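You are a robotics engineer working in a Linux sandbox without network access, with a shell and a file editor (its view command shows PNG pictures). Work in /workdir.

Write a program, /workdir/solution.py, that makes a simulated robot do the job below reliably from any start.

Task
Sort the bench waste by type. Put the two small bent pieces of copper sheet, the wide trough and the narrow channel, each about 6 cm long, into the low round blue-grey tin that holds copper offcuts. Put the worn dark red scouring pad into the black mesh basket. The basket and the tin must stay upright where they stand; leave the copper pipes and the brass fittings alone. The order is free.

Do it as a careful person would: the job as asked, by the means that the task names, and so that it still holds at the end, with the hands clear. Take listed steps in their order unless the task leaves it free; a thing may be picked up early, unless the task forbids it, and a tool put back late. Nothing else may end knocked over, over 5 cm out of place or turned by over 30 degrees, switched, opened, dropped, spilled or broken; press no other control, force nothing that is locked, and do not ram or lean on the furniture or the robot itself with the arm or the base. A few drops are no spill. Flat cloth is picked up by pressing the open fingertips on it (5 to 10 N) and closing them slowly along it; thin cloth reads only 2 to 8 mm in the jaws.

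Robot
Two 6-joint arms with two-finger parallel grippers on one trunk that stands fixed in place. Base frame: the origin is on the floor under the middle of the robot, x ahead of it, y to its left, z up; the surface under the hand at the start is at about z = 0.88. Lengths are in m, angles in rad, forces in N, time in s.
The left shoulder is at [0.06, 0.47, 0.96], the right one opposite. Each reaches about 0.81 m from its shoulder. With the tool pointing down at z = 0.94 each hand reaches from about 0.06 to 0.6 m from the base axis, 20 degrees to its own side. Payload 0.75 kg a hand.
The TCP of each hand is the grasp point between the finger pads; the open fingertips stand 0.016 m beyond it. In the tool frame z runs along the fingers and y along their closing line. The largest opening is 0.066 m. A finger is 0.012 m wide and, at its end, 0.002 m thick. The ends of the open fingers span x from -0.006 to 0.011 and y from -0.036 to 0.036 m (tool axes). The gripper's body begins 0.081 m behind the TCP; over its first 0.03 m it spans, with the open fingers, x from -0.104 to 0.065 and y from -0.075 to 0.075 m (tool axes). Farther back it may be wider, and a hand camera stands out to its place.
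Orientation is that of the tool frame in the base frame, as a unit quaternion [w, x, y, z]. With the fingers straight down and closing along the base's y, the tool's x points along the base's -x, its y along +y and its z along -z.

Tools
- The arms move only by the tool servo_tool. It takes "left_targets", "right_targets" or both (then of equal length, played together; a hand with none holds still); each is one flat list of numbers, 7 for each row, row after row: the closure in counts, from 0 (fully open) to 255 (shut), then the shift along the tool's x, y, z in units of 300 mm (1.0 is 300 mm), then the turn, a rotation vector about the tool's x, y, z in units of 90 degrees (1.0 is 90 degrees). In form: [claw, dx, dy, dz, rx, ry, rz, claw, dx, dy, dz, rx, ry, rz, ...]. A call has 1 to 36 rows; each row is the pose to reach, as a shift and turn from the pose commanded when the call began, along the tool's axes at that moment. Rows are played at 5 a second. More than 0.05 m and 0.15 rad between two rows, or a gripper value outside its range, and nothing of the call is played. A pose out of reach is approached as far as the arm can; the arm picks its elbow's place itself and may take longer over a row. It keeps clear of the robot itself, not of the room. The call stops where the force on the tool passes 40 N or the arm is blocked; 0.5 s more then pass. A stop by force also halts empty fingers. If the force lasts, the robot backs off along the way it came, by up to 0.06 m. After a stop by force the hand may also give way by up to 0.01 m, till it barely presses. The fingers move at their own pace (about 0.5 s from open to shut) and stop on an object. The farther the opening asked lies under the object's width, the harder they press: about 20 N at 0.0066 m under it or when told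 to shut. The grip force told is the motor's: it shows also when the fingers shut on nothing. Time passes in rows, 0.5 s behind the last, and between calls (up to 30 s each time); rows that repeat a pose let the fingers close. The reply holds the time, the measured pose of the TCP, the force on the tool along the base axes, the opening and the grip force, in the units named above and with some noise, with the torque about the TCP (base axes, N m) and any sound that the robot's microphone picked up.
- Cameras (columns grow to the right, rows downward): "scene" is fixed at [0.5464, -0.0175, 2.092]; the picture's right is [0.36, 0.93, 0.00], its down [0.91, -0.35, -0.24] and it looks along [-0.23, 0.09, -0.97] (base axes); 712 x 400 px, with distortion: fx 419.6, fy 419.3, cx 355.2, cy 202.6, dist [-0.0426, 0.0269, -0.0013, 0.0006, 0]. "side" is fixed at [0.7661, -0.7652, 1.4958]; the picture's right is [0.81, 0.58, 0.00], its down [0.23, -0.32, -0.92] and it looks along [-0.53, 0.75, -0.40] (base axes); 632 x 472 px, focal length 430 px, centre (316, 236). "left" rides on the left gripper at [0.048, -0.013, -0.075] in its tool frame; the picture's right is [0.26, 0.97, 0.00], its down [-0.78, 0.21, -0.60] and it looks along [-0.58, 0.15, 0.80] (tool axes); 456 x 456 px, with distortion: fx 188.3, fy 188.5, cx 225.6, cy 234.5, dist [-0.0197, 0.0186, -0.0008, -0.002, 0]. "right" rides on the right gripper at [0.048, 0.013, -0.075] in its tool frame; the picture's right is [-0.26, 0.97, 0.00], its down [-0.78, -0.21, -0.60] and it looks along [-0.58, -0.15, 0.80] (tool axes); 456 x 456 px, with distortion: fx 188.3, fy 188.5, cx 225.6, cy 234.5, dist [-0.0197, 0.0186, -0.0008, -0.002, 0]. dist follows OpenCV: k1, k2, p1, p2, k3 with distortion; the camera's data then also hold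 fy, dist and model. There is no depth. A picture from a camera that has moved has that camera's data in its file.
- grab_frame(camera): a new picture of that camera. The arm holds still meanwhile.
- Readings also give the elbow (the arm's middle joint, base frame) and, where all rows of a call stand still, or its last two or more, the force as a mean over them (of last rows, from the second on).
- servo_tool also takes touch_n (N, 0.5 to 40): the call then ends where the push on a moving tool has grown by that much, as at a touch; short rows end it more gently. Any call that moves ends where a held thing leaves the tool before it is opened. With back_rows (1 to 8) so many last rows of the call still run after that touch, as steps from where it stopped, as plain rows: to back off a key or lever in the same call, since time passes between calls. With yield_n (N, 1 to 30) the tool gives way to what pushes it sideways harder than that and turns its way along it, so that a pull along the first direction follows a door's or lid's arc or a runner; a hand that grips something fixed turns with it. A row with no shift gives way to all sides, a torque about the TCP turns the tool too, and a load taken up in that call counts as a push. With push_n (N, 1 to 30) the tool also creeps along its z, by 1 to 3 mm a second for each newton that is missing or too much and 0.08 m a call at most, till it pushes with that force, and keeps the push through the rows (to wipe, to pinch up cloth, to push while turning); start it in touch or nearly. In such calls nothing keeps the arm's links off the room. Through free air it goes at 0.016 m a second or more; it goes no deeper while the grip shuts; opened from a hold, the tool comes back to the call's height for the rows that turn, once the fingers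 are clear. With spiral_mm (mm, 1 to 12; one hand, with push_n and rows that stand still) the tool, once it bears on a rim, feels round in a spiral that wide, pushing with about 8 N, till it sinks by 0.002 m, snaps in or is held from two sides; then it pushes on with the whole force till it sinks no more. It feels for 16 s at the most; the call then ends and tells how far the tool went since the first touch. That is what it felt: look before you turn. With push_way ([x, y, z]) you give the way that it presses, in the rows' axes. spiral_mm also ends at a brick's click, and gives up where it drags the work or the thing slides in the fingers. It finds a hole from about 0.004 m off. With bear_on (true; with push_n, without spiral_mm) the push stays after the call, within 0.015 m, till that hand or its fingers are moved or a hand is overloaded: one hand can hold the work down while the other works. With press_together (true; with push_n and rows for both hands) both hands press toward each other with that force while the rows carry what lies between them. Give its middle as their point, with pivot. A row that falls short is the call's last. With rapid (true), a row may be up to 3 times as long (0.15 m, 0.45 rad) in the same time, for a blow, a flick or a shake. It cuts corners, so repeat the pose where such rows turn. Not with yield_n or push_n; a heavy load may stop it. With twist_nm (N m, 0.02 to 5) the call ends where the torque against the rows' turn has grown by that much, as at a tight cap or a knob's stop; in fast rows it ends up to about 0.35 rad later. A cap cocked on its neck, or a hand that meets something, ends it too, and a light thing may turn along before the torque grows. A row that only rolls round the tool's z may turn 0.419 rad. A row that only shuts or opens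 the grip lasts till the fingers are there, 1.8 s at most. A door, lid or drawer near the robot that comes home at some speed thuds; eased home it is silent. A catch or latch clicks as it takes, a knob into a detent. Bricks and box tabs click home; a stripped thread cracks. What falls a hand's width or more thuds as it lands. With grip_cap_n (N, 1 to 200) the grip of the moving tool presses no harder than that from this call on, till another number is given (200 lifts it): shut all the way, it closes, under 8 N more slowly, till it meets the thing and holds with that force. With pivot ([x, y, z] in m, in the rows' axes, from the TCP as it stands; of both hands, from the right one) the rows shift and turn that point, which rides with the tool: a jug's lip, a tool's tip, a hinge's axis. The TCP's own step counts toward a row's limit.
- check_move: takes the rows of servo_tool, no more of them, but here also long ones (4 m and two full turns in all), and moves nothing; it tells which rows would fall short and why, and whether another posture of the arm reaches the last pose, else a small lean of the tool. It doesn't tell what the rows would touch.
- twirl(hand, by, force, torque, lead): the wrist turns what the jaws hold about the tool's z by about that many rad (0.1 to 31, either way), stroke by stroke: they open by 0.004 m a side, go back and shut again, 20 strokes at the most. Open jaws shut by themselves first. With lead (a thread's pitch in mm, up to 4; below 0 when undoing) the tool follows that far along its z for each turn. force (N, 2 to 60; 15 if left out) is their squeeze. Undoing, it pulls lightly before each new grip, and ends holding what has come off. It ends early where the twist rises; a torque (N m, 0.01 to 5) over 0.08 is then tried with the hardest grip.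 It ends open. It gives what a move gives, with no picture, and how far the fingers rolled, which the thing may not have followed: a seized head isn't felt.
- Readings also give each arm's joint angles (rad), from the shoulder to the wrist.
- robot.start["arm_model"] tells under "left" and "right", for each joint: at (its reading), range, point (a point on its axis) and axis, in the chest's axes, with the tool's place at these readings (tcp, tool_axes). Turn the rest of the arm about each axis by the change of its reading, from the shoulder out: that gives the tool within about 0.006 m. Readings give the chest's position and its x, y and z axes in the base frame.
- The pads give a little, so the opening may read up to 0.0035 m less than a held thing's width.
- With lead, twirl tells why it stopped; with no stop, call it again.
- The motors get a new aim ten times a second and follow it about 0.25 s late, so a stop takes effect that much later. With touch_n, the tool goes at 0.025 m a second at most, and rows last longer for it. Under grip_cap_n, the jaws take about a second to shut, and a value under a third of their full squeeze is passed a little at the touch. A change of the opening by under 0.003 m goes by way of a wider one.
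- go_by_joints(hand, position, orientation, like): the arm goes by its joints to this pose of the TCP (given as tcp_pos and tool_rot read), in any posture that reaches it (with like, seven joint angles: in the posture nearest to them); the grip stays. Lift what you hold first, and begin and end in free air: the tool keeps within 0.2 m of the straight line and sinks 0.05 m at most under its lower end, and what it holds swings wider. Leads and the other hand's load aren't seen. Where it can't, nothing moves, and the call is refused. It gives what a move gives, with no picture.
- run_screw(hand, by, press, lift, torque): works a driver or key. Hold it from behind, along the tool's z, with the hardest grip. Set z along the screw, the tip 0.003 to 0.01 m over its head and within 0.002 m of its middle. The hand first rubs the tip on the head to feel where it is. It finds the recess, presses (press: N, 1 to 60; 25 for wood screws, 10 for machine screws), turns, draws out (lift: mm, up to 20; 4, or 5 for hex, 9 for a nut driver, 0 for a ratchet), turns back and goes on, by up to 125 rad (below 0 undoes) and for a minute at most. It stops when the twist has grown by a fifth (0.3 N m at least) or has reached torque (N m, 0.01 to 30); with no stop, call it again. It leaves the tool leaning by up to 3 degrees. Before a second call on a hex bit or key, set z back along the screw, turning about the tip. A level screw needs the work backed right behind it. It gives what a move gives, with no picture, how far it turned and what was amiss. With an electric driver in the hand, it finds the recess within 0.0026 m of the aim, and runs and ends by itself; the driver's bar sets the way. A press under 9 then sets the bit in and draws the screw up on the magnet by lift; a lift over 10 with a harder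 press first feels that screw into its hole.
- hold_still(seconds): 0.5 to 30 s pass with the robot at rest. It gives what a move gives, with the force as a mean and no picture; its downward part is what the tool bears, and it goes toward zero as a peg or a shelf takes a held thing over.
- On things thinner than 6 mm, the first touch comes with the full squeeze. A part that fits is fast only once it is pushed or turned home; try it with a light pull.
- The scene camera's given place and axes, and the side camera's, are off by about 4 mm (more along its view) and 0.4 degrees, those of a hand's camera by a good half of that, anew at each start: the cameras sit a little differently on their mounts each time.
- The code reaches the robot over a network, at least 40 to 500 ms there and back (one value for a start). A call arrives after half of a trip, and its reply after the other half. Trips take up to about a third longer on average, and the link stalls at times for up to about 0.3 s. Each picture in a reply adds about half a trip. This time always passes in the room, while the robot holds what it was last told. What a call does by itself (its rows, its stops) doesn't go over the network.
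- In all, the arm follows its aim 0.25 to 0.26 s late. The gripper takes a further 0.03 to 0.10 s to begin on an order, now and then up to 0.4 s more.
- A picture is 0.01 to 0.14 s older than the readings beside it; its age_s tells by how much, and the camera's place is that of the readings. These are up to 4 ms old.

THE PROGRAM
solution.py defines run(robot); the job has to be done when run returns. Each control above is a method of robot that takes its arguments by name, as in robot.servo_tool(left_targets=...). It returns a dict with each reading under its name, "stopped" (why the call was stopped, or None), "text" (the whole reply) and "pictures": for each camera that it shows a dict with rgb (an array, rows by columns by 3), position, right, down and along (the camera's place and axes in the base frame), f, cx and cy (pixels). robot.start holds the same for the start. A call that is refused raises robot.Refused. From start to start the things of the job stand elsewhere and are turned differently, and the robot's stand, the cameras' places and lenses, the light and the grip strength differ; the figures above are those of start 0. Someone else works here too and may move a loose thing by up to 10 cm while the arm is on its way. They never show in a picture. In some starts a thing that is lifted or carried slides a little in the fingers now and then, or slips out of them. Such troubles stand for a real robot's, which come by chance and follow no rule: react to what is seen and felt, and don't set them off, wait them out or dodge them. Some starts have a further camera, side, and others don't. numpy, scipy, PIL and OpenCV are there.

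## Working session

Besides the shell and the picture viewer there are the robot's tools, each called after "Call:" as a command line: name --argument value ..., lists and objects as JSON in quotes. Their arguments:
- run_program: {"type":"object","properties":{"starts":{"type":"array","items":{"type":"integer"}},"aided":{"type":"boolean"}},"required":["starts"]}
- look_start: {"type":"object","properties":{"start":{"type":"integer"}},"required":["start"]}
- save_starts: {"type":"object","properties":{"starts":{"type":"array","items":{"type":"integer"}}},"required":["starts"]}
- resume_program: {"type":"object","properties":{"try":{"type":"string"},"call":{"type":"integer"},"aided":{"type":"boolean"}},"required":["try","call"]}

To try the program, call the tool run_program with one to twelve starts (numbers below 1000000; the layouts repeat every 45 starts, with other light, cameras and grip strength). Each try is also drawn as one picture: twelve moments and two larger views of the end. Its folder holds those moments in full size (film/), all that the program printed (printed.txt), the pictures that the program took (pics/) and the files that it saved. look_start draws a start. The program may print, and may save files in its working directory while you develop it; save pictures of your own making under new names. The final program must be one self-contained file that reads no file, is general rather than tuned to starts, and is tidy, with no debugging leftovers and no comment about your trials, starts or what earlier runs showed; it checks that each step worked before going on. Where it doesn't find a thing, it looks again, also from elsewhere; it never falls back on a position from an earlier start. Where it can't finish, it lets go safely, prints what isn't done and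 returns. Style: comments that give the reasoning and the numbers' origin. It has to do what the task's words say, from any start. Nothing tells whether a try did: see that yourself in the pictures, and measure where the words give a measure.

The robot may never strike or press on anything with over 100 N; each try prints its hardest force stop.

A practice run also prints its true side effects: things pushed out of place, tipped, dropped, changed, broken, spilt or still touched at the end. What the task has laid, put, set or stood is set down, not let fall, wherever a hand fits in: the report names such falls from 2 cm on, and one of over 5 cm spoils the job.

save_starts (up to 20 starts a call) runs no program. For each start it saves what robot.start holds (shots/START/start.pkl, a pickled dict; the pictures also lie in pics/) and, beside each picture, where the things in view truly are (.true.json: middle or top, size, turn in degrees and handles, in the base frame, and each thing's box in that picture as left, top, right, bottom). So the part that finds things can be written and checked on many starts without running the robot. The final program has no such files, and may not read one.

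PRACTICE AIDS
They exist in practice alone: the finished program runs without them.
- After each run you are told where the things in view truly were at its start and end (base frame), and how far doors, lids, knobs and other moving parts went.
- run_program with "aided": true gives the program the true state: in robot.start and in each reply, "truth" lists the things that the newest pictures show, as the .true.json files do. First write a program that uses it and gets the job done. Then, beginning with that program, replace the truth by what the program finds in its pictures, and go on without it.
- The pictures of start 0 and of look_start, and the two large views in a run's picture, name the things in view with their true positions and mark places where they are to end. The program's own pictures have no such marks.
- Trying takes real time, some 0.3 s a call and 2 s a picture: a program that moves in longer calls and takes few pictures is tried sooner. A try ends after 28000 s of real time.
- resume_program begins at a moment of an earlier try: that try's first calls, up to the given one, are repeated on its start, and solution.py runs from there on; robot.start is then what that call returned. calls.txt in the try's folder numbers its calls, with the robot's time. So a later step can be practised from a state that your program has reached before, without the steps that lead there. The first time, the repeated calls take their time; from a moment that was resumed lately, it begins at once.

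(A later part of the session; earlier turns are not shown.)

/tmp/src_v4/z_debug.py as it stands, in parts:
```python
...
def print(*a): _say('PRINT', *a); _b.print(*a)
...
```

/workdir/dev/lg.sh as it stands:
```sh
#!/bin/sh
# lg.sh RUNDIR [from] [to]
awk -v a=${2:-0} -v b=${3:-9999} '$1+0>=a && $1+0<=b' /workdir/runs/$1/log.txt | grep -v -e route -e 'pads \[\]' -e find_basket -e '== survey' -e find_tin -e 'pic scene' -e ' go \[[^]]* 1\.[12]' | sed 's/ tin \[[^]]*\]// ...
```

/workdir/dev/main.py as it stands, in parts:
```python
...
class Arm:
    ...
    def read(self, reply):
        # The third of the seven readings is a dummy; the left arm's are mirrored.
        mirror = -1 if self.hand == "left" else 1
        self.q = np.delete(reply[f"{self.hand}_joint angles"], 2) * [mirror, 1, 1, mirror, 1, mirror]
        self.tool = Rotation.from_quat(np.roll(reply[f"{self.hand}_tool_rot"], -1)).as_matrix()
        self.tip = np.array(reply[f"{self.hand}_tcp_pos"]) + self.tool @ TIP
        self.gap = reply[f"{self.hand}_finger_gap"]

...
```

```bash
cd /workdir; sh dev/lg.sh 031_start49 | cut -c1-170 | grep -v "pic " | head -120
```

```text
 5.8 pieces [trough(0.5400 0.0925 a140 s0.91), channel(0.5150 0.0050 a10 s0.84)] 
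 5.8 pads [pad(0.3250 0.0450 a154 s0.86)] 
 5.8 plan_grip Touch(left c0.02 tilt45 hd-26 d0.388 gap0.066) 
 5.8 == carry pad(0.3250 0.0450 a154 s0.86) Touch(left c0.02 tilt45 hd-26 d0.388 gap0.066)
 14.2 l go [0.243 0.055 0.968] err [-1. 5. -4.] F [-0. -3. 6.] g 0.0661 
 14.2 pads [pad(0.3445 0.0630 a155 s0.80)] 
 14.2 plan_grip Touch(left c0.02 tilt45 hd-25 d0.379 gap0.066) 
 15.9 l go [0.315 0.048 0.918] err [-2. -3. -1.] F [-0. -4. 5.] g 0.0661 
 15.9 near_corner pad(0.3588 0.0552 a155 s0.86) 
 15.9 plan_grip Touch(left c0.02 tilt45 hd-25 d0.386 gap0.066) 
 17.4 l go [0.326 0.047 0.9 ] err [ 3. -2. 2.] F [-4. 12. 2.] g 0.0661 
 22.8 l land [0.328 0.046 0.89 ] low 0.872 899.5 896.3 893.9 891.7 891.3 890.5 889.9 F [-3. 3. 5.]
 37.1 l jaws [0.337 0.062 0.892] F [-2. -3. 12.] g 0.0068 11.7
 38.8 l go [0.341 0.065 0.981] err [ 2. 7. -9.] F [ 7. -10. -5.] g 0.0006 
 39.8 l go [0.324 0.052 0.99 ] err [ 0. 6. -4.] F [-3. 14. -2.] g 0.0006 
 41.7 l go [0.323 0.046 0.906] err [-1. -2. 0.] F [-4. 12. 2.] g 0.0007 
 43.4 l jaws [0.323 0.045 0.905] F [-3. 10. 2.] g 0.0657 0.0
 43.4 PRINT Looking again: the pad was not delivered.
 44.8 l go [0.324 0.041 0.951] err [-0. -1. 1.] F [ 2. -2. -8.] g 0.0657 
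 52.8 l go [0.386 0.398 1.422] err [-4. 1. 0.] F [ 5. -4. 11.] g 0.0297 
 56.6 pieces [trough(0.5400 0.0925 a140 s0.91), channel(0.5150 0.0050 a10 s0.84)] 
 56.6 pads [pad(0.3200 0.0450 a155 s0.86)] 
 56.6 plan_grip Touch(left c0.07 tilt30 hd-25 d0.424 gap0.066) 
 56.6 == carry pad(0.3200 0.0450 a155 s0.86) Touch(left c0.07 tilt30 hd-25 d0.424 gap0.066)
 64.7 l go [0.277 0.042 0.962] err [ 1. 3. -7.] F [ 1. -2. 6.] g 0.0659 
 64.7 pads [pad(0.3410 0.0630 a154 s0.88)] 
 64.7 plan_grip Touch(left c0.07 tilt30 hd-26 d0.414 gap0.066) 
 66.0 l go [0.311 0.054 0.918] err [-1. 1. -0.] F [-0. -3. 6.] g 0.0659 
 66.0 near_corner pad(0.3456 0.0593 a154 s0.88) 
 66.0 plan_grip Touch(left c0.07 tilt30 hd-26 d0.417 gap0.066) 
 67.6 l go [0.316 0.05 0.899] err [ 3. -2. 3.] F [-4. 10. 0.] g 0.0659 
 74.6 l land [0.317 0.05 0.885] low 0.871 899.2 894.9 891.3 889.4 887.1 885.5 885.2 884.8 884.9 F [-2. 8. 7.]
 88.9 l jaws [0.328 0.067 0.885] F [ 1. -9. 11.] g 0.0084 13.0
 91.2 l go [0.33 0.069 0.98 ] err [ 1. 6. -11.] F [ 1. -3. -8.] g 0.0005 
 92.3 l go [0.315 0.055 0.992] err [ 1. 5. -2.] F [-4. 14. -4.] g 0.0005 
 94.2 l go [0.313 0.049 0.906] err [-1. -3. 1.] F [-6. 12. 0.] g 0.0005 
 97.1 l jaws [0.312 0.05 0.905] F [-1. 6. -1.] g 0.0654 0.0
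 97.1 PRINT Looking again: the pad was not delivered.
 98.5 l go [0.314 0.046 0.953] err [ 1. -1. 2.] F [ 1. -2. -6.] g 0.0654 
108.0 pieces [trough(0.5400 0.0925 a140 s0.91), channel(0.5150 0.0050 a10 s0.84)] 
108.0 pads [pad(0.3225 0.0550 a157 s0.87)] 
108.0 plan_grip Touch(left c0.07 tilt45 hd-23 d0.356 gap0.066) 
108.0 == carry pad(0.3225 0.0550 a157 s0.87) Touch(left c0.07 tilt45 hd-23 d0.356 gap0.066)
120.1 l go [0.261 0.093 0.971] err [ 3. 3. -1.] F [ 1. -1. 7.] g 0.0657 
120.1 pads [pad(0.3420 0.0745 a158 s0.87)] 
120.1 plan_grip Touch(left c0.08 tilt45 hd-22 d0.347 gap0.066) 
121.8 l go [0.328 0.097 0.918] err [-2. 1. -1.] F [-1. -3. 5.] g 0.0657 
121.8 near_corner pad(0.3572 0.0683 a158 s0.87) 
121.8 plan_grip Touch(left c0.12 tilt45 hd-22 d0.353 gap0.066) 
123.3 l go [0.338 0.093 0.901] err [ 2. -2. 3.] F [-5. 11. 0.] g 0.0657 
129.4 l land [0.34 0.092 0.888] low 0.872 900.6 898.7 894.5 891.6 889.3 888.5 888.3 888.3 F [-1. -3. 5.]
143.7 l jaws [0.332 0.067 0.889] F [-3. 7. 12.] g 0.0084 11.8
145.3 l go [0.333 0.064 0.98 ] err [ 0. 1. -9.] F [ 4. -5. -6.] g 0.0083 
145.3 == put_in_basket
145.3 plan_descent arr(19, 6) 
152.8 l go [0.396 0.191 1.428] err [-3. 2. 1.] F [ 2. -3. -4.] g 0.0083 
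156.4 l go [0.436 0.342 1.352] err [ 0. -0. 0.] F [ 1. -2. -10.] g 0.0083 
166.9 l go [0.419 0.292 0.983] err [ 3. -3. -2.] F [ 2. -2. 6.] g 0.0083 
169.2 l jaws [0.419 0.291 0.982] F [ 1. -0. 0.] g 0.0249 0.1
173.9 l go [0.423 0.293 1.3 ] err [-2. 3. 0.] F [-10. 4. -17.] g 0.0249 
177.2 pieces [trough(0.5400 0.0925 a140 s0.91), channel(0.5150 0.0050 a10 s0.84)] 
177.2 plan_grip Touch(none) 
177.2 plan_slide Touch(left c0.68 tilt50 hd12 d0.529 gap0.003 by [-0.175 -0.125]) 1.8s
177.2 == slide trough(0.5400 0.0925 a140 s0.91) Touch(left c0.68 tilt50 hd12 d0.529 gap0.003 by [-0.175 -0.125])
184.0 l go [0.383 0.269 1.328] err [4. 4. 1.] F [ 3. 1. 10.] g 0.0448 
190.6 l go [0.495 0.074 0.974] err [ 1. -1. 2.] F [ 2. -4. 6.] g 0.0448 
190.6 pieces [channel(0.5505 0.1090 a145 s0.94), channel(0.5595 0.0835 a75 s0.28)] 
190.6 plan_slide Touch(left c0.91 tilt50 hd14 d0.528 gap0.003 by [-0.2 -0.15]) 1.4s
196.2 l go [ 0.491 -0.009 0.992] err [-1. 2. -4.] F [-11. 19. -3.] g 0.0448 
198.7 l go [0.571 0.119 0.917] err [ 2. 3. -2.] F [ 2. -2. 5.] g 0.0448 
198.7 pieces [channel(0.5625 0.1075 a140 s0.86), trough(0.5400 0.1060 a40 s0.31)] 
198.7 plan_slide Touch(none) 1.6s
198.7 PRINT Looking again: the channel lies out of reach.
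202.8 l go [0.572 0.12 0.956] err [-0. 3. 7.] F [ 8. -9. -4.] g 0.0448 
207.2 l go [ 0.313 -0.094 1.026] err [-1. -3. 1.] F [ 1. -5. -5.] g 0.0296 
211.0 l go [0.489 0.109 1.381] err [ 1. -1. -1.] F [-1. -3. -7.] g 0.0296 
214.7 l go [0.481 0.482 1.314] err [-3. -2. -4.] F [11. -4. 10.] g 0.0296 
218.3 pieces [trough(0.5400 0.0925 a140 s0.91), channel(0.5150 0.0050 a10 s0.84)] 1.2s
218.3 plan_grip Touch(none) 
218.3 plan_slide Touch(left c0.82 tilt50 hd12 d0.529 gap0.003 by [-0.175 -0.125]) 2.5s
218.3 == slide trough(0.5400 0.0925 a140 s0.91) Touch(left c0.82 tilt50 hd12 d0.529 gap0.003 by [-0.175 -0.125])
237.9 l go [0.495 0.078 0.96 ] err [ 1. 4. -12.] F [ 3. -3. 6.] g 0.0447 
237.9 pieces [channel(0.5505 0.1075 a140 s0.94), channel(0.5235 0.1090 a40 s0.28)] 
237.9 plan_slide Touch(left c1.05 tilt50 hd14 d0.528 gap0.003 by [-0.2 -0.15]) 1.8s
242.9 l go [0.57 0.112 0.919] err [ 0. -2. 0.] F [-13. 14. 0.] g 0.0447 
242.9 pieces [channel(0.5625 0.1075 a140 s0.87), trough(0.5415 0.1045 a45 s0.30)] 1.1s
242.9 plan_slide Touch(none) 1.7s
242.9 PRINT Looking again: the channel lies out of reach.
247.3 l go [0.573 0.11 0.959] err [ 1. -1. 10.] F [-1. 2. -8.] g 0.0447 
264.0 pieces [trough(0.5400 0.0925 a140 s0.91), channel(0.5150 0.0050 a10 s0.84)] 
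264.0 plan_grip Touch(none) 
264.0 plan_slide Touch(right c0.91 tilt50 hd50 d0.598 gap0.003 by [-0.2 -0.075]) 1.7s
264.0 == slide trough(0.5400 0.0925 a140 s0.91) Touch(right c0.91 tilt50 hd50 d0.598 gap0.003 by [-0.2 -0.075])
276.4 r go [0.515 0.057 0.969] err [-1. 2. -3.] F [-21. -24. -5.] g 0.0451 
276.4 pieces [channel(0.5505 0.0940 a140 s0.95), channel(0.5280 0.0925 a55 s0.30)] 
276.4 plan_slide Touch(right c1.04 tilt55 hd49 d0.593 gap0.003 by [-0.25 -0.05]) 
279.3 r go [0.569 0.102 0.915] err [-1. -3. -5.] F [4. 5. 6.] g 0.0451 
279.3 pieces [channel(0.5595 0.0880 a130 s0.90), trough(0.5400 0.0865 a55 s0.32)] 
279.3 plan_slide Touch(right c1.05 tilt55 hd48 d0.593 gap0.003 by [-0.25 -0.025]) 
281.8 r go [0.581 0.098 0.906] err [3. 3. 8.] F [5. 5. 6.] g 0.004 
288.0 r land [0.58 0.097 0.886] low 0.873 906.2 900.3 892.5 892.9 887.3 886.4 886.1 886.0 F [11. 13. 4.]
298.9 r go [0.344 0.082 0.886] err [11. 4. -2.] F [10. 12. 8.] g 0.0043 press
300.4 r go [0.336 0.084 0.911] err [-11. -2. -41.] F [ 5. 14. -8.] g 0.0043 
304.1 r go [ 0.567 -0.253 1.095] err [-0. 4. -3.] F [ -0. -0. -10.] g 0.03 
311.0 pieces [channel(0.5150 0.0050 a10 s0.84), trough(0.3025 0.0825 a140 s0.84)] 
311.0 plan_grip Touch(right c0.09 tilt44 hd20 d0.541 gap0.054) 
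311.0 == carry channel(0.5150 0.0050 a10 s0.84) Touch(right c0.09 tilt44 hd20 d0.541 gap0.054)
319.3 r go [ 0.475 -0.005 0.966] err [ 3. -1. -5.] F [-13. -17. -3.] g 0.0539 
319.3 pieces [channel(0.5210 0.0020 a5 s0.91), trough(0.5120 0.0170 a120 s0.26)] 
319.3 plan_grip Touch(right c0.09 tilt44 hd15 d0.549 gap0.054) 
321.5 r go [0.528 0.006 0.919] err [-2. -0. -1.] F [-13. -19. -0.] g 0.0539 
321.5 pieces [channel(0.5255 -0.0010 a5 s0.87), trough(0.5150 0.0140 a120 s0.26)] 
321.5 plan_grip Touch(right c0.09 tilt44 hd15 d0.548 gap0.054) 
323.8 r go [0.534 0.002 0.9 ] err [2. 1. 2.] F [-5. -4. 4.] g 0.0539 
330.7 r land [0.533 0.001 0.881] low 0.872 899.6 894.0 893.4 889.4 885.3 881.0 880.9 880.9 880.9 F [-15. -20. 3.]
332.6 r jaws [0.533 0.002 0.88 ] F [-10. -14. 3.] g 0.0148 28.8
334.3 r go [0.537 0.005 0.96 ] err [1. 0. 5.] F [11. 15. -4.] g 0.0148 
334.3 == put_in_tin
337.4 r go [ 0.369 -0.14 0.968] err [-3. 1. -2.] F [13. 16. 2.] g 0.0148 
337.4 tin_below [[ 0.365 -0.142 0.88 ], 0.951] 
```

```bash
cd /workdir; cat > dev/pg.py <<'EOF'
# pad grips: plan, landing, gap after bunch and after lift, outcome
import glob,re,sys
for pre in sys.argv[1:]:
  for d in sorted(glob.glob('/workdir/runs/%s*'%pre)):
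    try:L=open(d+'/log.txt').read().split('\n')
    except: continue
    for i,l in enumerate(L):
        if '== carry pad' not in l: continue
        j=i+1
        while j<len(L) and '== survey' not in L[j]: j+=1
        B=L[i:j]
        land=[k for k,x in enumerate(B) if 'l land' in x]
        if not land: continue
        k=land[0];pl=[x for x in B[:k] if 'plan_grip' in x or '== carry' in x][-1]
        m=re.search(r'tilt(\d+) hd(-?\d+) d([\d.]+)',pl);pa=re.findall(r'pad\(([-\d.]+) ([-\d.]+) a(-?\d+)',' '.join(B[:k]))[-1]
        z=re.search(r'\[ *([-\d.]+) +([-\d.]+) +([-\d.]+) *\] low ([\d.]+)',B[k])
        g=[re.search(r' g ([\d.]+) ?([\d.]*)',x) for x in B[k+1:] if ' g 0' in x]
        jw=re.search(r'\[ *([-\d.]+) +([-\d.]+) +([-\d.]+) *\]',[x for x in B[k+1:] if 'jaws' in x][0])
        print(d[-12:].replace('start','s'),'tilt',m[1],'hd',m[2],'d',m[3],'pad',*pa,'land %.0f'%(1000*(float(z[3])-float(z[4]))),'end %.0f'%(1000*(float(jw[3])-float(z[4]))),'g',g[0][1],g[0][2],g[1][1],'FAIL' if any('not deliv' in x for x in B) else 'ok','STOP' if any('STOP' in x for x in B) else '')
EOF
python dev/pg.py 024 025 026 027 028 029 030 031
```

```text
/024_s14 tilt 45 hd -42 d 0.399 pad 0.3144 0.0178 48 land 16 end 17 g 0.0083 12.6 0.0026 ok 
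/024_s14 tilt 30 hd -40 d 0.442 pad 0.3150 0.0217 50 land 15 end 17 g 0.0074 14.9 0.0072 ok 
/024_s17 tilt 45 hd -63 d 0.505 pad 0.3683 -0.1293 117 land 16 end 18 g 0.0083 12.1 0.0064 ok 
/024_s21 tilt 45 hd -75 d 0.513 pad 0.2799 -0.1713 105 land 19 end 20 g 0.0064 20.3 0.0036 ok 
/024_s22 tilt 45 hd -13 d 0.287 pad 0.3777 0.1857 77 land 12 end 13 g 0.0069 16.3 0.0012 ok 
/024_s22 tilt 45 hd 74 d 0.533 pad 0.3732 0.1708 74 land 7 end 7 g 0.0081 11.8 0.0067 ok 
/024_s28 tilt 45 hd -17 d 0.351 pad 0.2698 0.0554 73 land 15 end 17 g 0.008 16.5 0.0 ok STOP
/024_s28 tilt 45 hd -13 d 0.425 pad 0.2774 0.0569 77 land 15 end 16 g 0.008 12.4 0.0078 ok 
s/024_s7 tilt 45 hd 0 d 0.545 pad 0.3940 -0.0645 0 land 13 end 11 g 0.0084 14.5 0.0083 ok 
/027_s28 tilt 45 hd -16 d 0.384 pad 0.2734 0.0253 74 land 16 end 17 g 0.0075 16.3 0.0 ok 
/027_s28 tilt 45 hd -15 d 0.465 pad 0.2756 0.0095 75 land 16 end 17 g 0.0083 15.9 0.0077 ok 
/028_s17 tilt 45 hd -63 d 0.507 pad 0.3692 -0.1297 117 land 16 end 17 g 0.0074 14.9 0.0069 ok 
/028_s28 tilt 45 hd -18 d 0.351 pad 0.2685 0.0557 72 land 15 end 17 g 0.0088 14.1 0.002 ok 
/028_s28 tilt 45 hd -17 d 0.414 pad 0.2716 0.0563 73 land 15 end 17 g 0.0085 16.7 0.0047 ok 
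/029_s11 tilt 45 hd -18 d 0.494 pad 0.2831 -0.0499 162 land 17 end 18 g 0.0025 33.3 0.0011 ok 
/029_s11 tilt 45 hd 0 d 0.541 pad 0.2820 -0.0440 180 land 18 end 19 g 0.007 16.3 0.0045 ok 
/029_s12 tilt 45 hd -47 d 0.472 pad 0.3421 -0.0886 133 land 17 end 17 g 0.008 13.6 0.0075 ok 
/029_s15 tilt 38 hd -81 d 0.498 pad 0.2934 -0.1240 99 land 20 end 21 g 0.0079 18.2 0.0079 ok 
/029_s16 tilt 45 hd -67 d 0.506 pad 0.2555 -0.1583 23 land 18 end 19 g 0.0065 15.0 0.004 ok 
/029_s19 tilt 45 hd -65 d 0.521 pad 0.4342 -0.0931 25 land 17 end 18 g 0.008 16.1 0.0046 ok 
/029_s23 tilt 45 hd -16 d 0.431 pad 0.3995 0.0352 152 land 14 end 15 g 0.0082 10.2 0.0076 ok 
/029_s24 tilt 38 hd -61 d 0.518 pad 0.3294 -0.1242 29 land 12 end 10 g 0.008 12.7 0.0079 ok 
/029_s25 tilt 38 hd -63 d 0.499 pad 0.3211 -0.1149 117 land 20 end 21 g 0.0071 14.8 0.0003 ok STOP
/029_s25 tilt 45 hd -61 d 0.471 pad 0.3248 -0.1037 119 land 20 end 21 g 0.0083 15.1 0.0082 ok 
/030_s26 tilt 45 hd -12 d 0.481 pad 0.3661 0.0211 78 land 23 end 23 g 0.0061 8.1 0.0053 ok 
/030_s29 tilt 45 hd -38 d 0.396 pad 0.2777 -0.0255 52 land 17 end 18 g 0.0077 15.6 0.0076 ok 
/030_s30 tilt 50 hd -59 d 0.560 pad 0.4124 -0.1639 31 land 11 end 10 g 0.0079 14.6 0.0078 ok 
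/030_s31 tilt 38 hd -34 d 0.552 pad 0.3497 -0.1476 56 land 10 end 8 g 0.007 14.9 0.007 ok 
/030_s32 tilt 45 hd -38 d 0.536 pad 0.4230 -0.1012 142 land 20 end 20 g 0.0074 15.8 0.0052 ok 
/030_s33 tilt 38 hd -50 d 0.401 pad 0.3262 0.0075 130 land 15 end 16 g 0.0071 15.9 0.0067 ok 
/030_s34 tilt 45 hd 16 d 0.545 pad 0.3553 -0.0366 118 land 6 end 6 g 0.0039 4.7 0.0035 ok 
/031_s45 tilt 45 hd -27 d 0.498 pad 0.3375 -0.0981 63 land 17 end 18 g 0.0078 13.6 0.008 ok 
/031_s46 tilt 30 hd -75 d 0.517 pad 0.2978 -0.1328 93 land 15 end 15 g 0.0075 12.3 0.0075 ok 
/031_s47 tilt 45 hd -45 d 0.417 pad 0.3011 -0.0385 135 land 14 end 15 g 0.0065 11.7 0.0028 FAIL 
/031_s47 tilt 38 hd -41 d 0.442 pad 0.2901 -0.0376 139 land 12 end 13 g 0.0077 15.3 0.0071 ok 
/031_s48 tilt 45 hd -27 d 0.457 pad 0.2501 -0.0708 153 land 17 end 18 g 0.0083 10.2 0.0064 ok 
/031_s49 tilt 45 hd -25 d 0.386 pad 0.3588 0.0552 155 land 18 end 20 g 0.0068 11.7 0.0006 FAIL 
/031_s49 tilt 30 hd -26 d 0.417 pad 0.3456 0.0593 154 land 14 end 14 g 0.0084 13.0 0.0005 FAIL 
/031_s49 tilt 45 hd -22 d 0.353 pad 0.3572 0.0683 158 land 16 end 17 g 0.0084 11.8 0.0083 ok 
/031_s50 tilt 45 hd -43 d 0.446 pad 0.3126 -0.0368 47 land 16 end 16 g 0.0074 18.7 0.0068 ok 
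/031_s51 tilt 45 hd -97 d 0.521 pad 0.2807 -0.1602 173 land 19 end 18 g 0.0076 14.1 0.0076 ok 
/031_s54 tilt 45 hd 6 d 0.526 pad 0.4426 -0.0185 96 land 15 end 13 g 0.0065 23.6 0.0064 ok 
/031_s58 tilt 50 hd -17 d 0.559 pad 0.4883 -0.0895 73 land 20 end 22 g 0.0062 15.5 0.0036 ok 
/031_s71 tilt 45 hd -13 d 0.483 pad 0.3650 0.0199 77 land 23 end 24 g 0.0067 10.7 0.0 FAIL 
/031_s71 tilt 45 hd -23 d 0.429 pad 0.3723 -0.0014 67 land 19 end 20 g 0.0071 16.9 0.007 ok 
```

```bash
cd /workdir; sed -n 1,18p runs/031_start47/calls.txt | cut -c1-100; sed -n 66,74p runs/031_start47/calls.txt | cut -c1-100
```

```text
1 2.8 s servo_tool
2 5.6 s servo_tool
3 5.7 s grab_frame
4 7.4 s grab_frame
5 11.1 s servo_tool
6 11.2 s grab_frame
7 12.9 s hold_still
8 13.0 s grab_frame
9 13.2 s grab_frame
10 16.3 s servo_tool
11 16.4 s grab_frame
12 17.9 s grab_frame
13 21.3 s servo_tool
14 21.4 s grab_frame
15 24.7 s servo_tool
16 24.8 s grab_frame
17 26.2 s servo_tool
18 26.3 s grab_frame
66 120.7 s servo_tool
67 122.9 s servo_tool
68 128.3 s servo_tool
69 128.4 s grab_frame
70 130.9 s servo_tool
71 133.1 s servo_tool
72 133.2 s grab_frame
73 139.2 s servo_tool
74 139.3 s grab_frame
```

Call:
resume_program --try "031_start47" --call 72 --aided true

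```text
start 47: the program ran to its end; ended at 293 s after 100 calls; force stops 0; side effects: none; picture: runs/032_start47/film.png
truly, at the start (base frame, m): copper trough middle [0.511, 0.039, 0.884], turned 105.0 degrees; scrap tin middle [0.401, -0.325, 0.903], turned -15.0 degrees; copper channel middle [0.514, -0.04, 0.884], turned -61.0 degrees; scouring pad middle [0.296, -0.036, 0.886]; waste paper basket middle [0.427, 0.235, 1.025], turned -94.0 degrees; wire brush middle [0.26, 0.57, 0.9], turned -88.0 degrees; pipe offcut middle [0.397, -0.341, 0.887], turned -15.0 degrees; pipe offcut middle [0.402, -0.325, 0.887], turned -15.0 degrees; pipe offcut middle [0.406, -0.308, 0.887], turned -15.0 degrees; copper boiler plate middle [0.499, 0.51, 0.883], turned -90.0 degrees; union nut on the bent pipe middle [0.525, -0.314, 0.885], turned -90.0 degrees; steel parts tray middle [0.54, -0.61, 0.891], turned 0.0 degrees; union nut on the gauge pipe middle [0.483, -0.256, 0.886], turned -89.0 degrees; steel cab side middle [0.497, 0.68, 0.881], turned -90.0 degrees; timer dial middle [0.621, 0.536, 0.918], turned to 0.0 degrees (shut 0.0, open 120.0); bent copper pipe middle [0.56, -0.333, 0.887], turned -90.0 degrees
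truly, at the end (base frame, m): copper trough middle [0.407, -0.329, 0.893], turned 142.0 degrees; scrap tin middle [0.4, -0.326, 0.903], turned -14.0 degrees; copper channel middle [0.392, -0.332, 0.899], turned -108.0 degrees; scouring pad middle [0.456, 0.195, 0.89]; waste paper basket middle [0.494, 0.186, 1.025], turned -95.0 degrees; wire brush middle [0.26, 0.57, 0.9], turned -88.0 degrees; copper boiler plate middle [0.499, 0.51, 0.883], turned -90.0 degrees; pen middle [0.3, -0.83, 0.885], turned -85.0 degrees; steel cab side middle [0.497, 0.68, 0.881], turned -90.0 degrees; vice jaw middle [0.214, 0.9, 0.948], slid to 0.0 (shut 0.0, open 0.08); steel parts tray middle [0.54, -0.61, 0.891], turned 0.0 degrees; index card middle [0.385, -0.815, 0.88], turned -87.0 degrees; pump lever middle [0.584, -0.83, 1.033], turned to -0.0 degrees (shut 0.0, open 30.0)
truly, parts that move: timer dial turns from 0 (shut) to 120 (open) degrees: 0 at the start, 0 to 0 on the way, 0 at the end; vice jaw slides from 0 (shut) to 80 (open) mm: 0 at the start, 0 to 0 on the way, 0 at the end; pump lever turns from 0 (shut) to 30 (open) degrees: -0 at the start, -0 to -0 on the way, -0 at the end; valve adjuster turns from -180 (shut) to 180 (open) degrees: 0 at the start, 0 to 0 on the way, -0 at the end; bath lid turns from 0 (shut) to 105 (open) degrees: -0 at the start, -0 to -0 on the way, -0 at the end; start button slides from 0 (shut) to 3 (open) mm: -0 at the start, -0 to -0 on the way, -0 at the end; valve adjuster turns from -180 (shut) to 180 (open) degrees: 0 at the start, 0 to 0 on the way, 0 at the end; valve adjuster turns from -180 (shut) to 180 (open) degrees: -0 at the start, -0 to -0 on the way, -0 at the end
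All sorted.
```

```bash
cd /workdir; sh dev/lg.sh 032_start47 | cut -c1-170 | grep -v "pic " | head -70
```

```text
135.6 pieces [trough(0.5025 0.0300 a170 s0.84), channel(0.5075 -0.0525 a130 s0.80)] 
135.6 plan_grip Touch(none) 
135.6 plan_slide Touch(right c0.49 tilt50 hd73 d0.545 gap0.003 by [-0.175 -0.025]) 2.1s
135.6 == slide trough(0.5025 0.0300 a170 s0.84) Touch(right c0.49 tilt50 hd73 d0.545 gap0.003 by [-0.175 -0.025])
145.5 r go [ 0.502 -0.02 0.967] err [-4. 3. -5.] F [-18. -14. -3.] g 0.0449 
145.5 pieces [trough(0.5130 0.0465 a160 s0.95), channel(0.5025 -0.0090 a65 s0.20)] 
145.5 plan_slide Touch(right c0.56 tilt50 hd74 d0.564 gap0.003 by [-0.2 -0.05]) 1.3s
149.0 r go [0.53 0.059 0.919] err [ 1. 0. -1.] F [-19. -18. 1.] g 0.0449 
149.0 pieces [trough(0.5115 0.0435 a160 s0.83), channel(0.5460 0.0330 a10 s0.18)] 
149.0 plan_slide Touch(right c0.54 tilt50 hd74 d0.563 gap0.003 by [-0.175 -0.05 ]) 1.2s
152.3 r go [0.525 0.056 0.896] err [-1. -0. -1.] F [2. 1. 4.] g 0.004 
155.9 r land [0.525 0.057 0.891] low 0.873 896.4 892.1 891.3 891.1 891.2 F [-9. -7. 2.]
164.3 r go [0.363 0.009 0.89 ] err [13. 6. 2.] F [11. 10. 7.] g 0.0033 press
165.6 r go [0.358 0.011 0.918] err [ -8. -2. -33.] F [ 7. 9. -8.] g 0.0037 
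169.0 r go [ 0.453 -0.135 1.088] err [-3. 2. -4.] F [-1. 1. -9.] g 0.0301 
175.9 pieces [trough(0.3500 -0.0150 a0 s0.82), channel(0.5075 -0.0525 a130 s0.80)] 
175.9 plan_grip Touch(right c0.01 tilt12 hd0 d0.536 gap0.051) 
175.9 == carry trough(0.3500 -0.0150 a0 s0.82) Touch(right c0.01 tilt12 hd0 d0.536 gap0.051)
183.8 r go [ 0.352 -0.01 0.96 ] err [-3. 0. -6.] F [-10. -18. -4.] g 0.0512 
183.8 pieces [trough(0.3485 -0.0015 a170 s0.93), channel(0.3605 -0.0255 a70 s0.15)] 
183.8 plan_grip Touch(right c0.02 tilt12 hd-0 d0.547 gap0.054) 
186.2 r go [0.352 0.001 0.917] err [-0. -1. 1.] F [-11. -22. -5.] g 0.054 
186.2 pieces [trough(0.3500 -0.0030 a170 s0.93), channel(0.3620 -0.0270 a75 s0.16)] 
186.2 plan_grip Touch(right c0.02 tilt12 hd-0 d0.546 gap0.054) 
188.2 r go [0.351 0. 0.892] err [-1. 2. -2.] F [-4. -7. 2.] g 0.054 
192.9 r land [ 0.35 -0.002 0.882] low 0.869 892.3 890.1 884.2 881.5 881.5 881.4 881.6 F [-4. -5. 4.]
194.9 r jaws [ 0.35 -0.001 0.882] F [ -6. -12. 3.] g 0.026 30.2
196.2 r jaws [ 0.35 -0.002 0.881] F [1. 2. 7.] g 0.034 0.1
199.3 r ease 881.2 881.4 881.7 882.0 886.5
201.4 r jaws [ 0.35 -0.002 0.887] F [10. 18. 1.] g 0.0003 31.8
202.8 r go [0.353 0.002 0.961] err [0. 0. 5.] F [ 3. 6. -4.] g 0.0002 
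202.8 in_hand [True, 0.012] 
202.8 == put_in_tin
206.2 r go [ 0.406 -0.329 0.972] err [-1. -0. 2.] F [14. 6. 1.] g 0.0002 
206.2 tin_below [[ 0.399 -0.32 0.88 ], 0.802] 
206.2 in_hand [True, 0.014] 
208.5 r go [ 0.407 -0.33 0.923] err [ 2. -0. -1.] F [3. 1. 6.] g 0.0002 
210.9 r land [ 0.405 -0.33 0.91 ] low 0.910 923.4 918.1 913.8 910.2 F [2. 1. 4.]
212.3 r jaws [ 0.404 -0.331 0.909] F [-3. -1. 2.] g 0.0123 0.1
214.3 r go [ 0.406 -0.33 0.982] err [2. 0. 2.] F [-1. -1. -9.] g 0.0123 
217.3 pieces [channel(0.5075 -0.0525 a130 s0.80), channel(0.5300 -0.0550 a30 s0.15)] 
217.3 plan_grip Touch(right c0.33 tilt44 hd-260 d0.554 gap0.062) 
217.3 plan_slide Touch(right c0.27 tilt33 hd43 d0.523 gap0.003 by [-0.075 -0.05 ]) 3.0s
217.3 == slide channel(0.5075 -0.0525 a130 s0.80) Touch(right c0.27 tilt33 hd43 d0.523 gap0.003 by [-0.075 -0.05 ])
228.0 r go [ 0.505 -0.055 0.967] err [-1. 1. -3.] F [-14. -14. -3.] g 0.0453 
228.0 pieces [channel(0.5090 -0.0375 a125 s0.96), channel(0.5165 -0.0210 a15 s0.26)] 
228.0 plan_slide Touch(right c0.28 tilt33 hd44 d0.534 gap0.003 by [-0.075 -0.05 ]) 2.5s
232.6 r go [ 0.525 -0.026 0.919] err [ 1. -1. 1.] F [-16. -16. -1.] g 0.0453 
232.6 pieces [channel(0.5105 -0.0405 a125 s0.95), trough(0.5180 -0.0240 a20 s0.26)] 
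232.6 plan_slide Touch(right c0.28 tilt33 hd44 d0.534 gap0.003 by [-0.075 -0.05 ]) 2.0s
236.8 r go [ 0.523 -0.029 0.893] err [-2. 1. -3.] F [2. 1. 4.] g 0.0027 
240.1 r land [ 0.523 -0.029 0.887] low 0.871 893.1 888.2 887.7 887.4 887.3 F [1. 0. 4.]
245.5 r go [ 0.453 -0.073 0.888] err [6. 7. 1.] F [14. 12. 9.] g 0.0025 press
246.9 r go [ 0.45 -0.072 0.922] err [ -5. -2. -29.] F [ 8. 7. -6.] g 0.0026 
253.1 pieces [channel(0.4350 -0.0975 a140 s0.78), channel(0.4225 -0.1075 a70 s0.16)] 
253.1 plan_grip Touch(right c0.00 tilt0 hd-220 d0.546 gap0.051) 
253.1 == carry channel(0.4350 -0.0975 a140 s0.78) Touch(right c0.00 tilt0 hd-220 d0.546 gap0.051)
260.3 r go [ 0.488 -0.302 1.09 ] err [-1. 0. -2.] F [-15. -7. -10.] g 0.0506 
263.1 r go [ 0.439 -0.094 0.965] err [ 0. -1. -0.] F [-16. -18. -7.] g 0.0506 
263.1 pieces [channel(0.4365 -0.0840 a135 s0.97), channel(0.4425 -0.0675 a20 s0.22)] 
263.1 plan_grip Touch(right c0.03 tilt0 hd-225 d0.556 gap0.051) 
265.0 r go [ 0.438 -0.084 0.915] err [-1. -3. -0.] F [-18. -19. -5.] g 0.0506 
265.0 pieces [channel(0.4365 -0.0870 a135 s0.97), channel(0.4440 -0.0720 a15 s0.22)] 
265.0 plan_grip Touch(right c0.02 tilt0 hd-225 d0.554 gap0.051) 
267.4 r go [ 0.437 -0.083 0.89 ] err [ 0. 2. -3.] F [2. 2. 5.] g 0.0506 
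271.4 r land [ 0.436 -0.083 0.881] low 0.868 890.4 884.4 881.7 880.8 880.8 880.8 F [ 8. 7. 10.]
273.0 r jaws [ 0.435 -0.084 0.881] F [-7. -7. 4.] g 0.0151 31.6
274.6 r go [ 0.439 -0.079 0.957] err [-1. 0. 2.] F [ 6. 6. -4.] g 0.0151 
274.6 == put_in_tin
277.6 r go [ 0.396 -0.319 0.97 ] err [ 1. 1. -0.] F [14. 7. 3.] g 0.0151 
```

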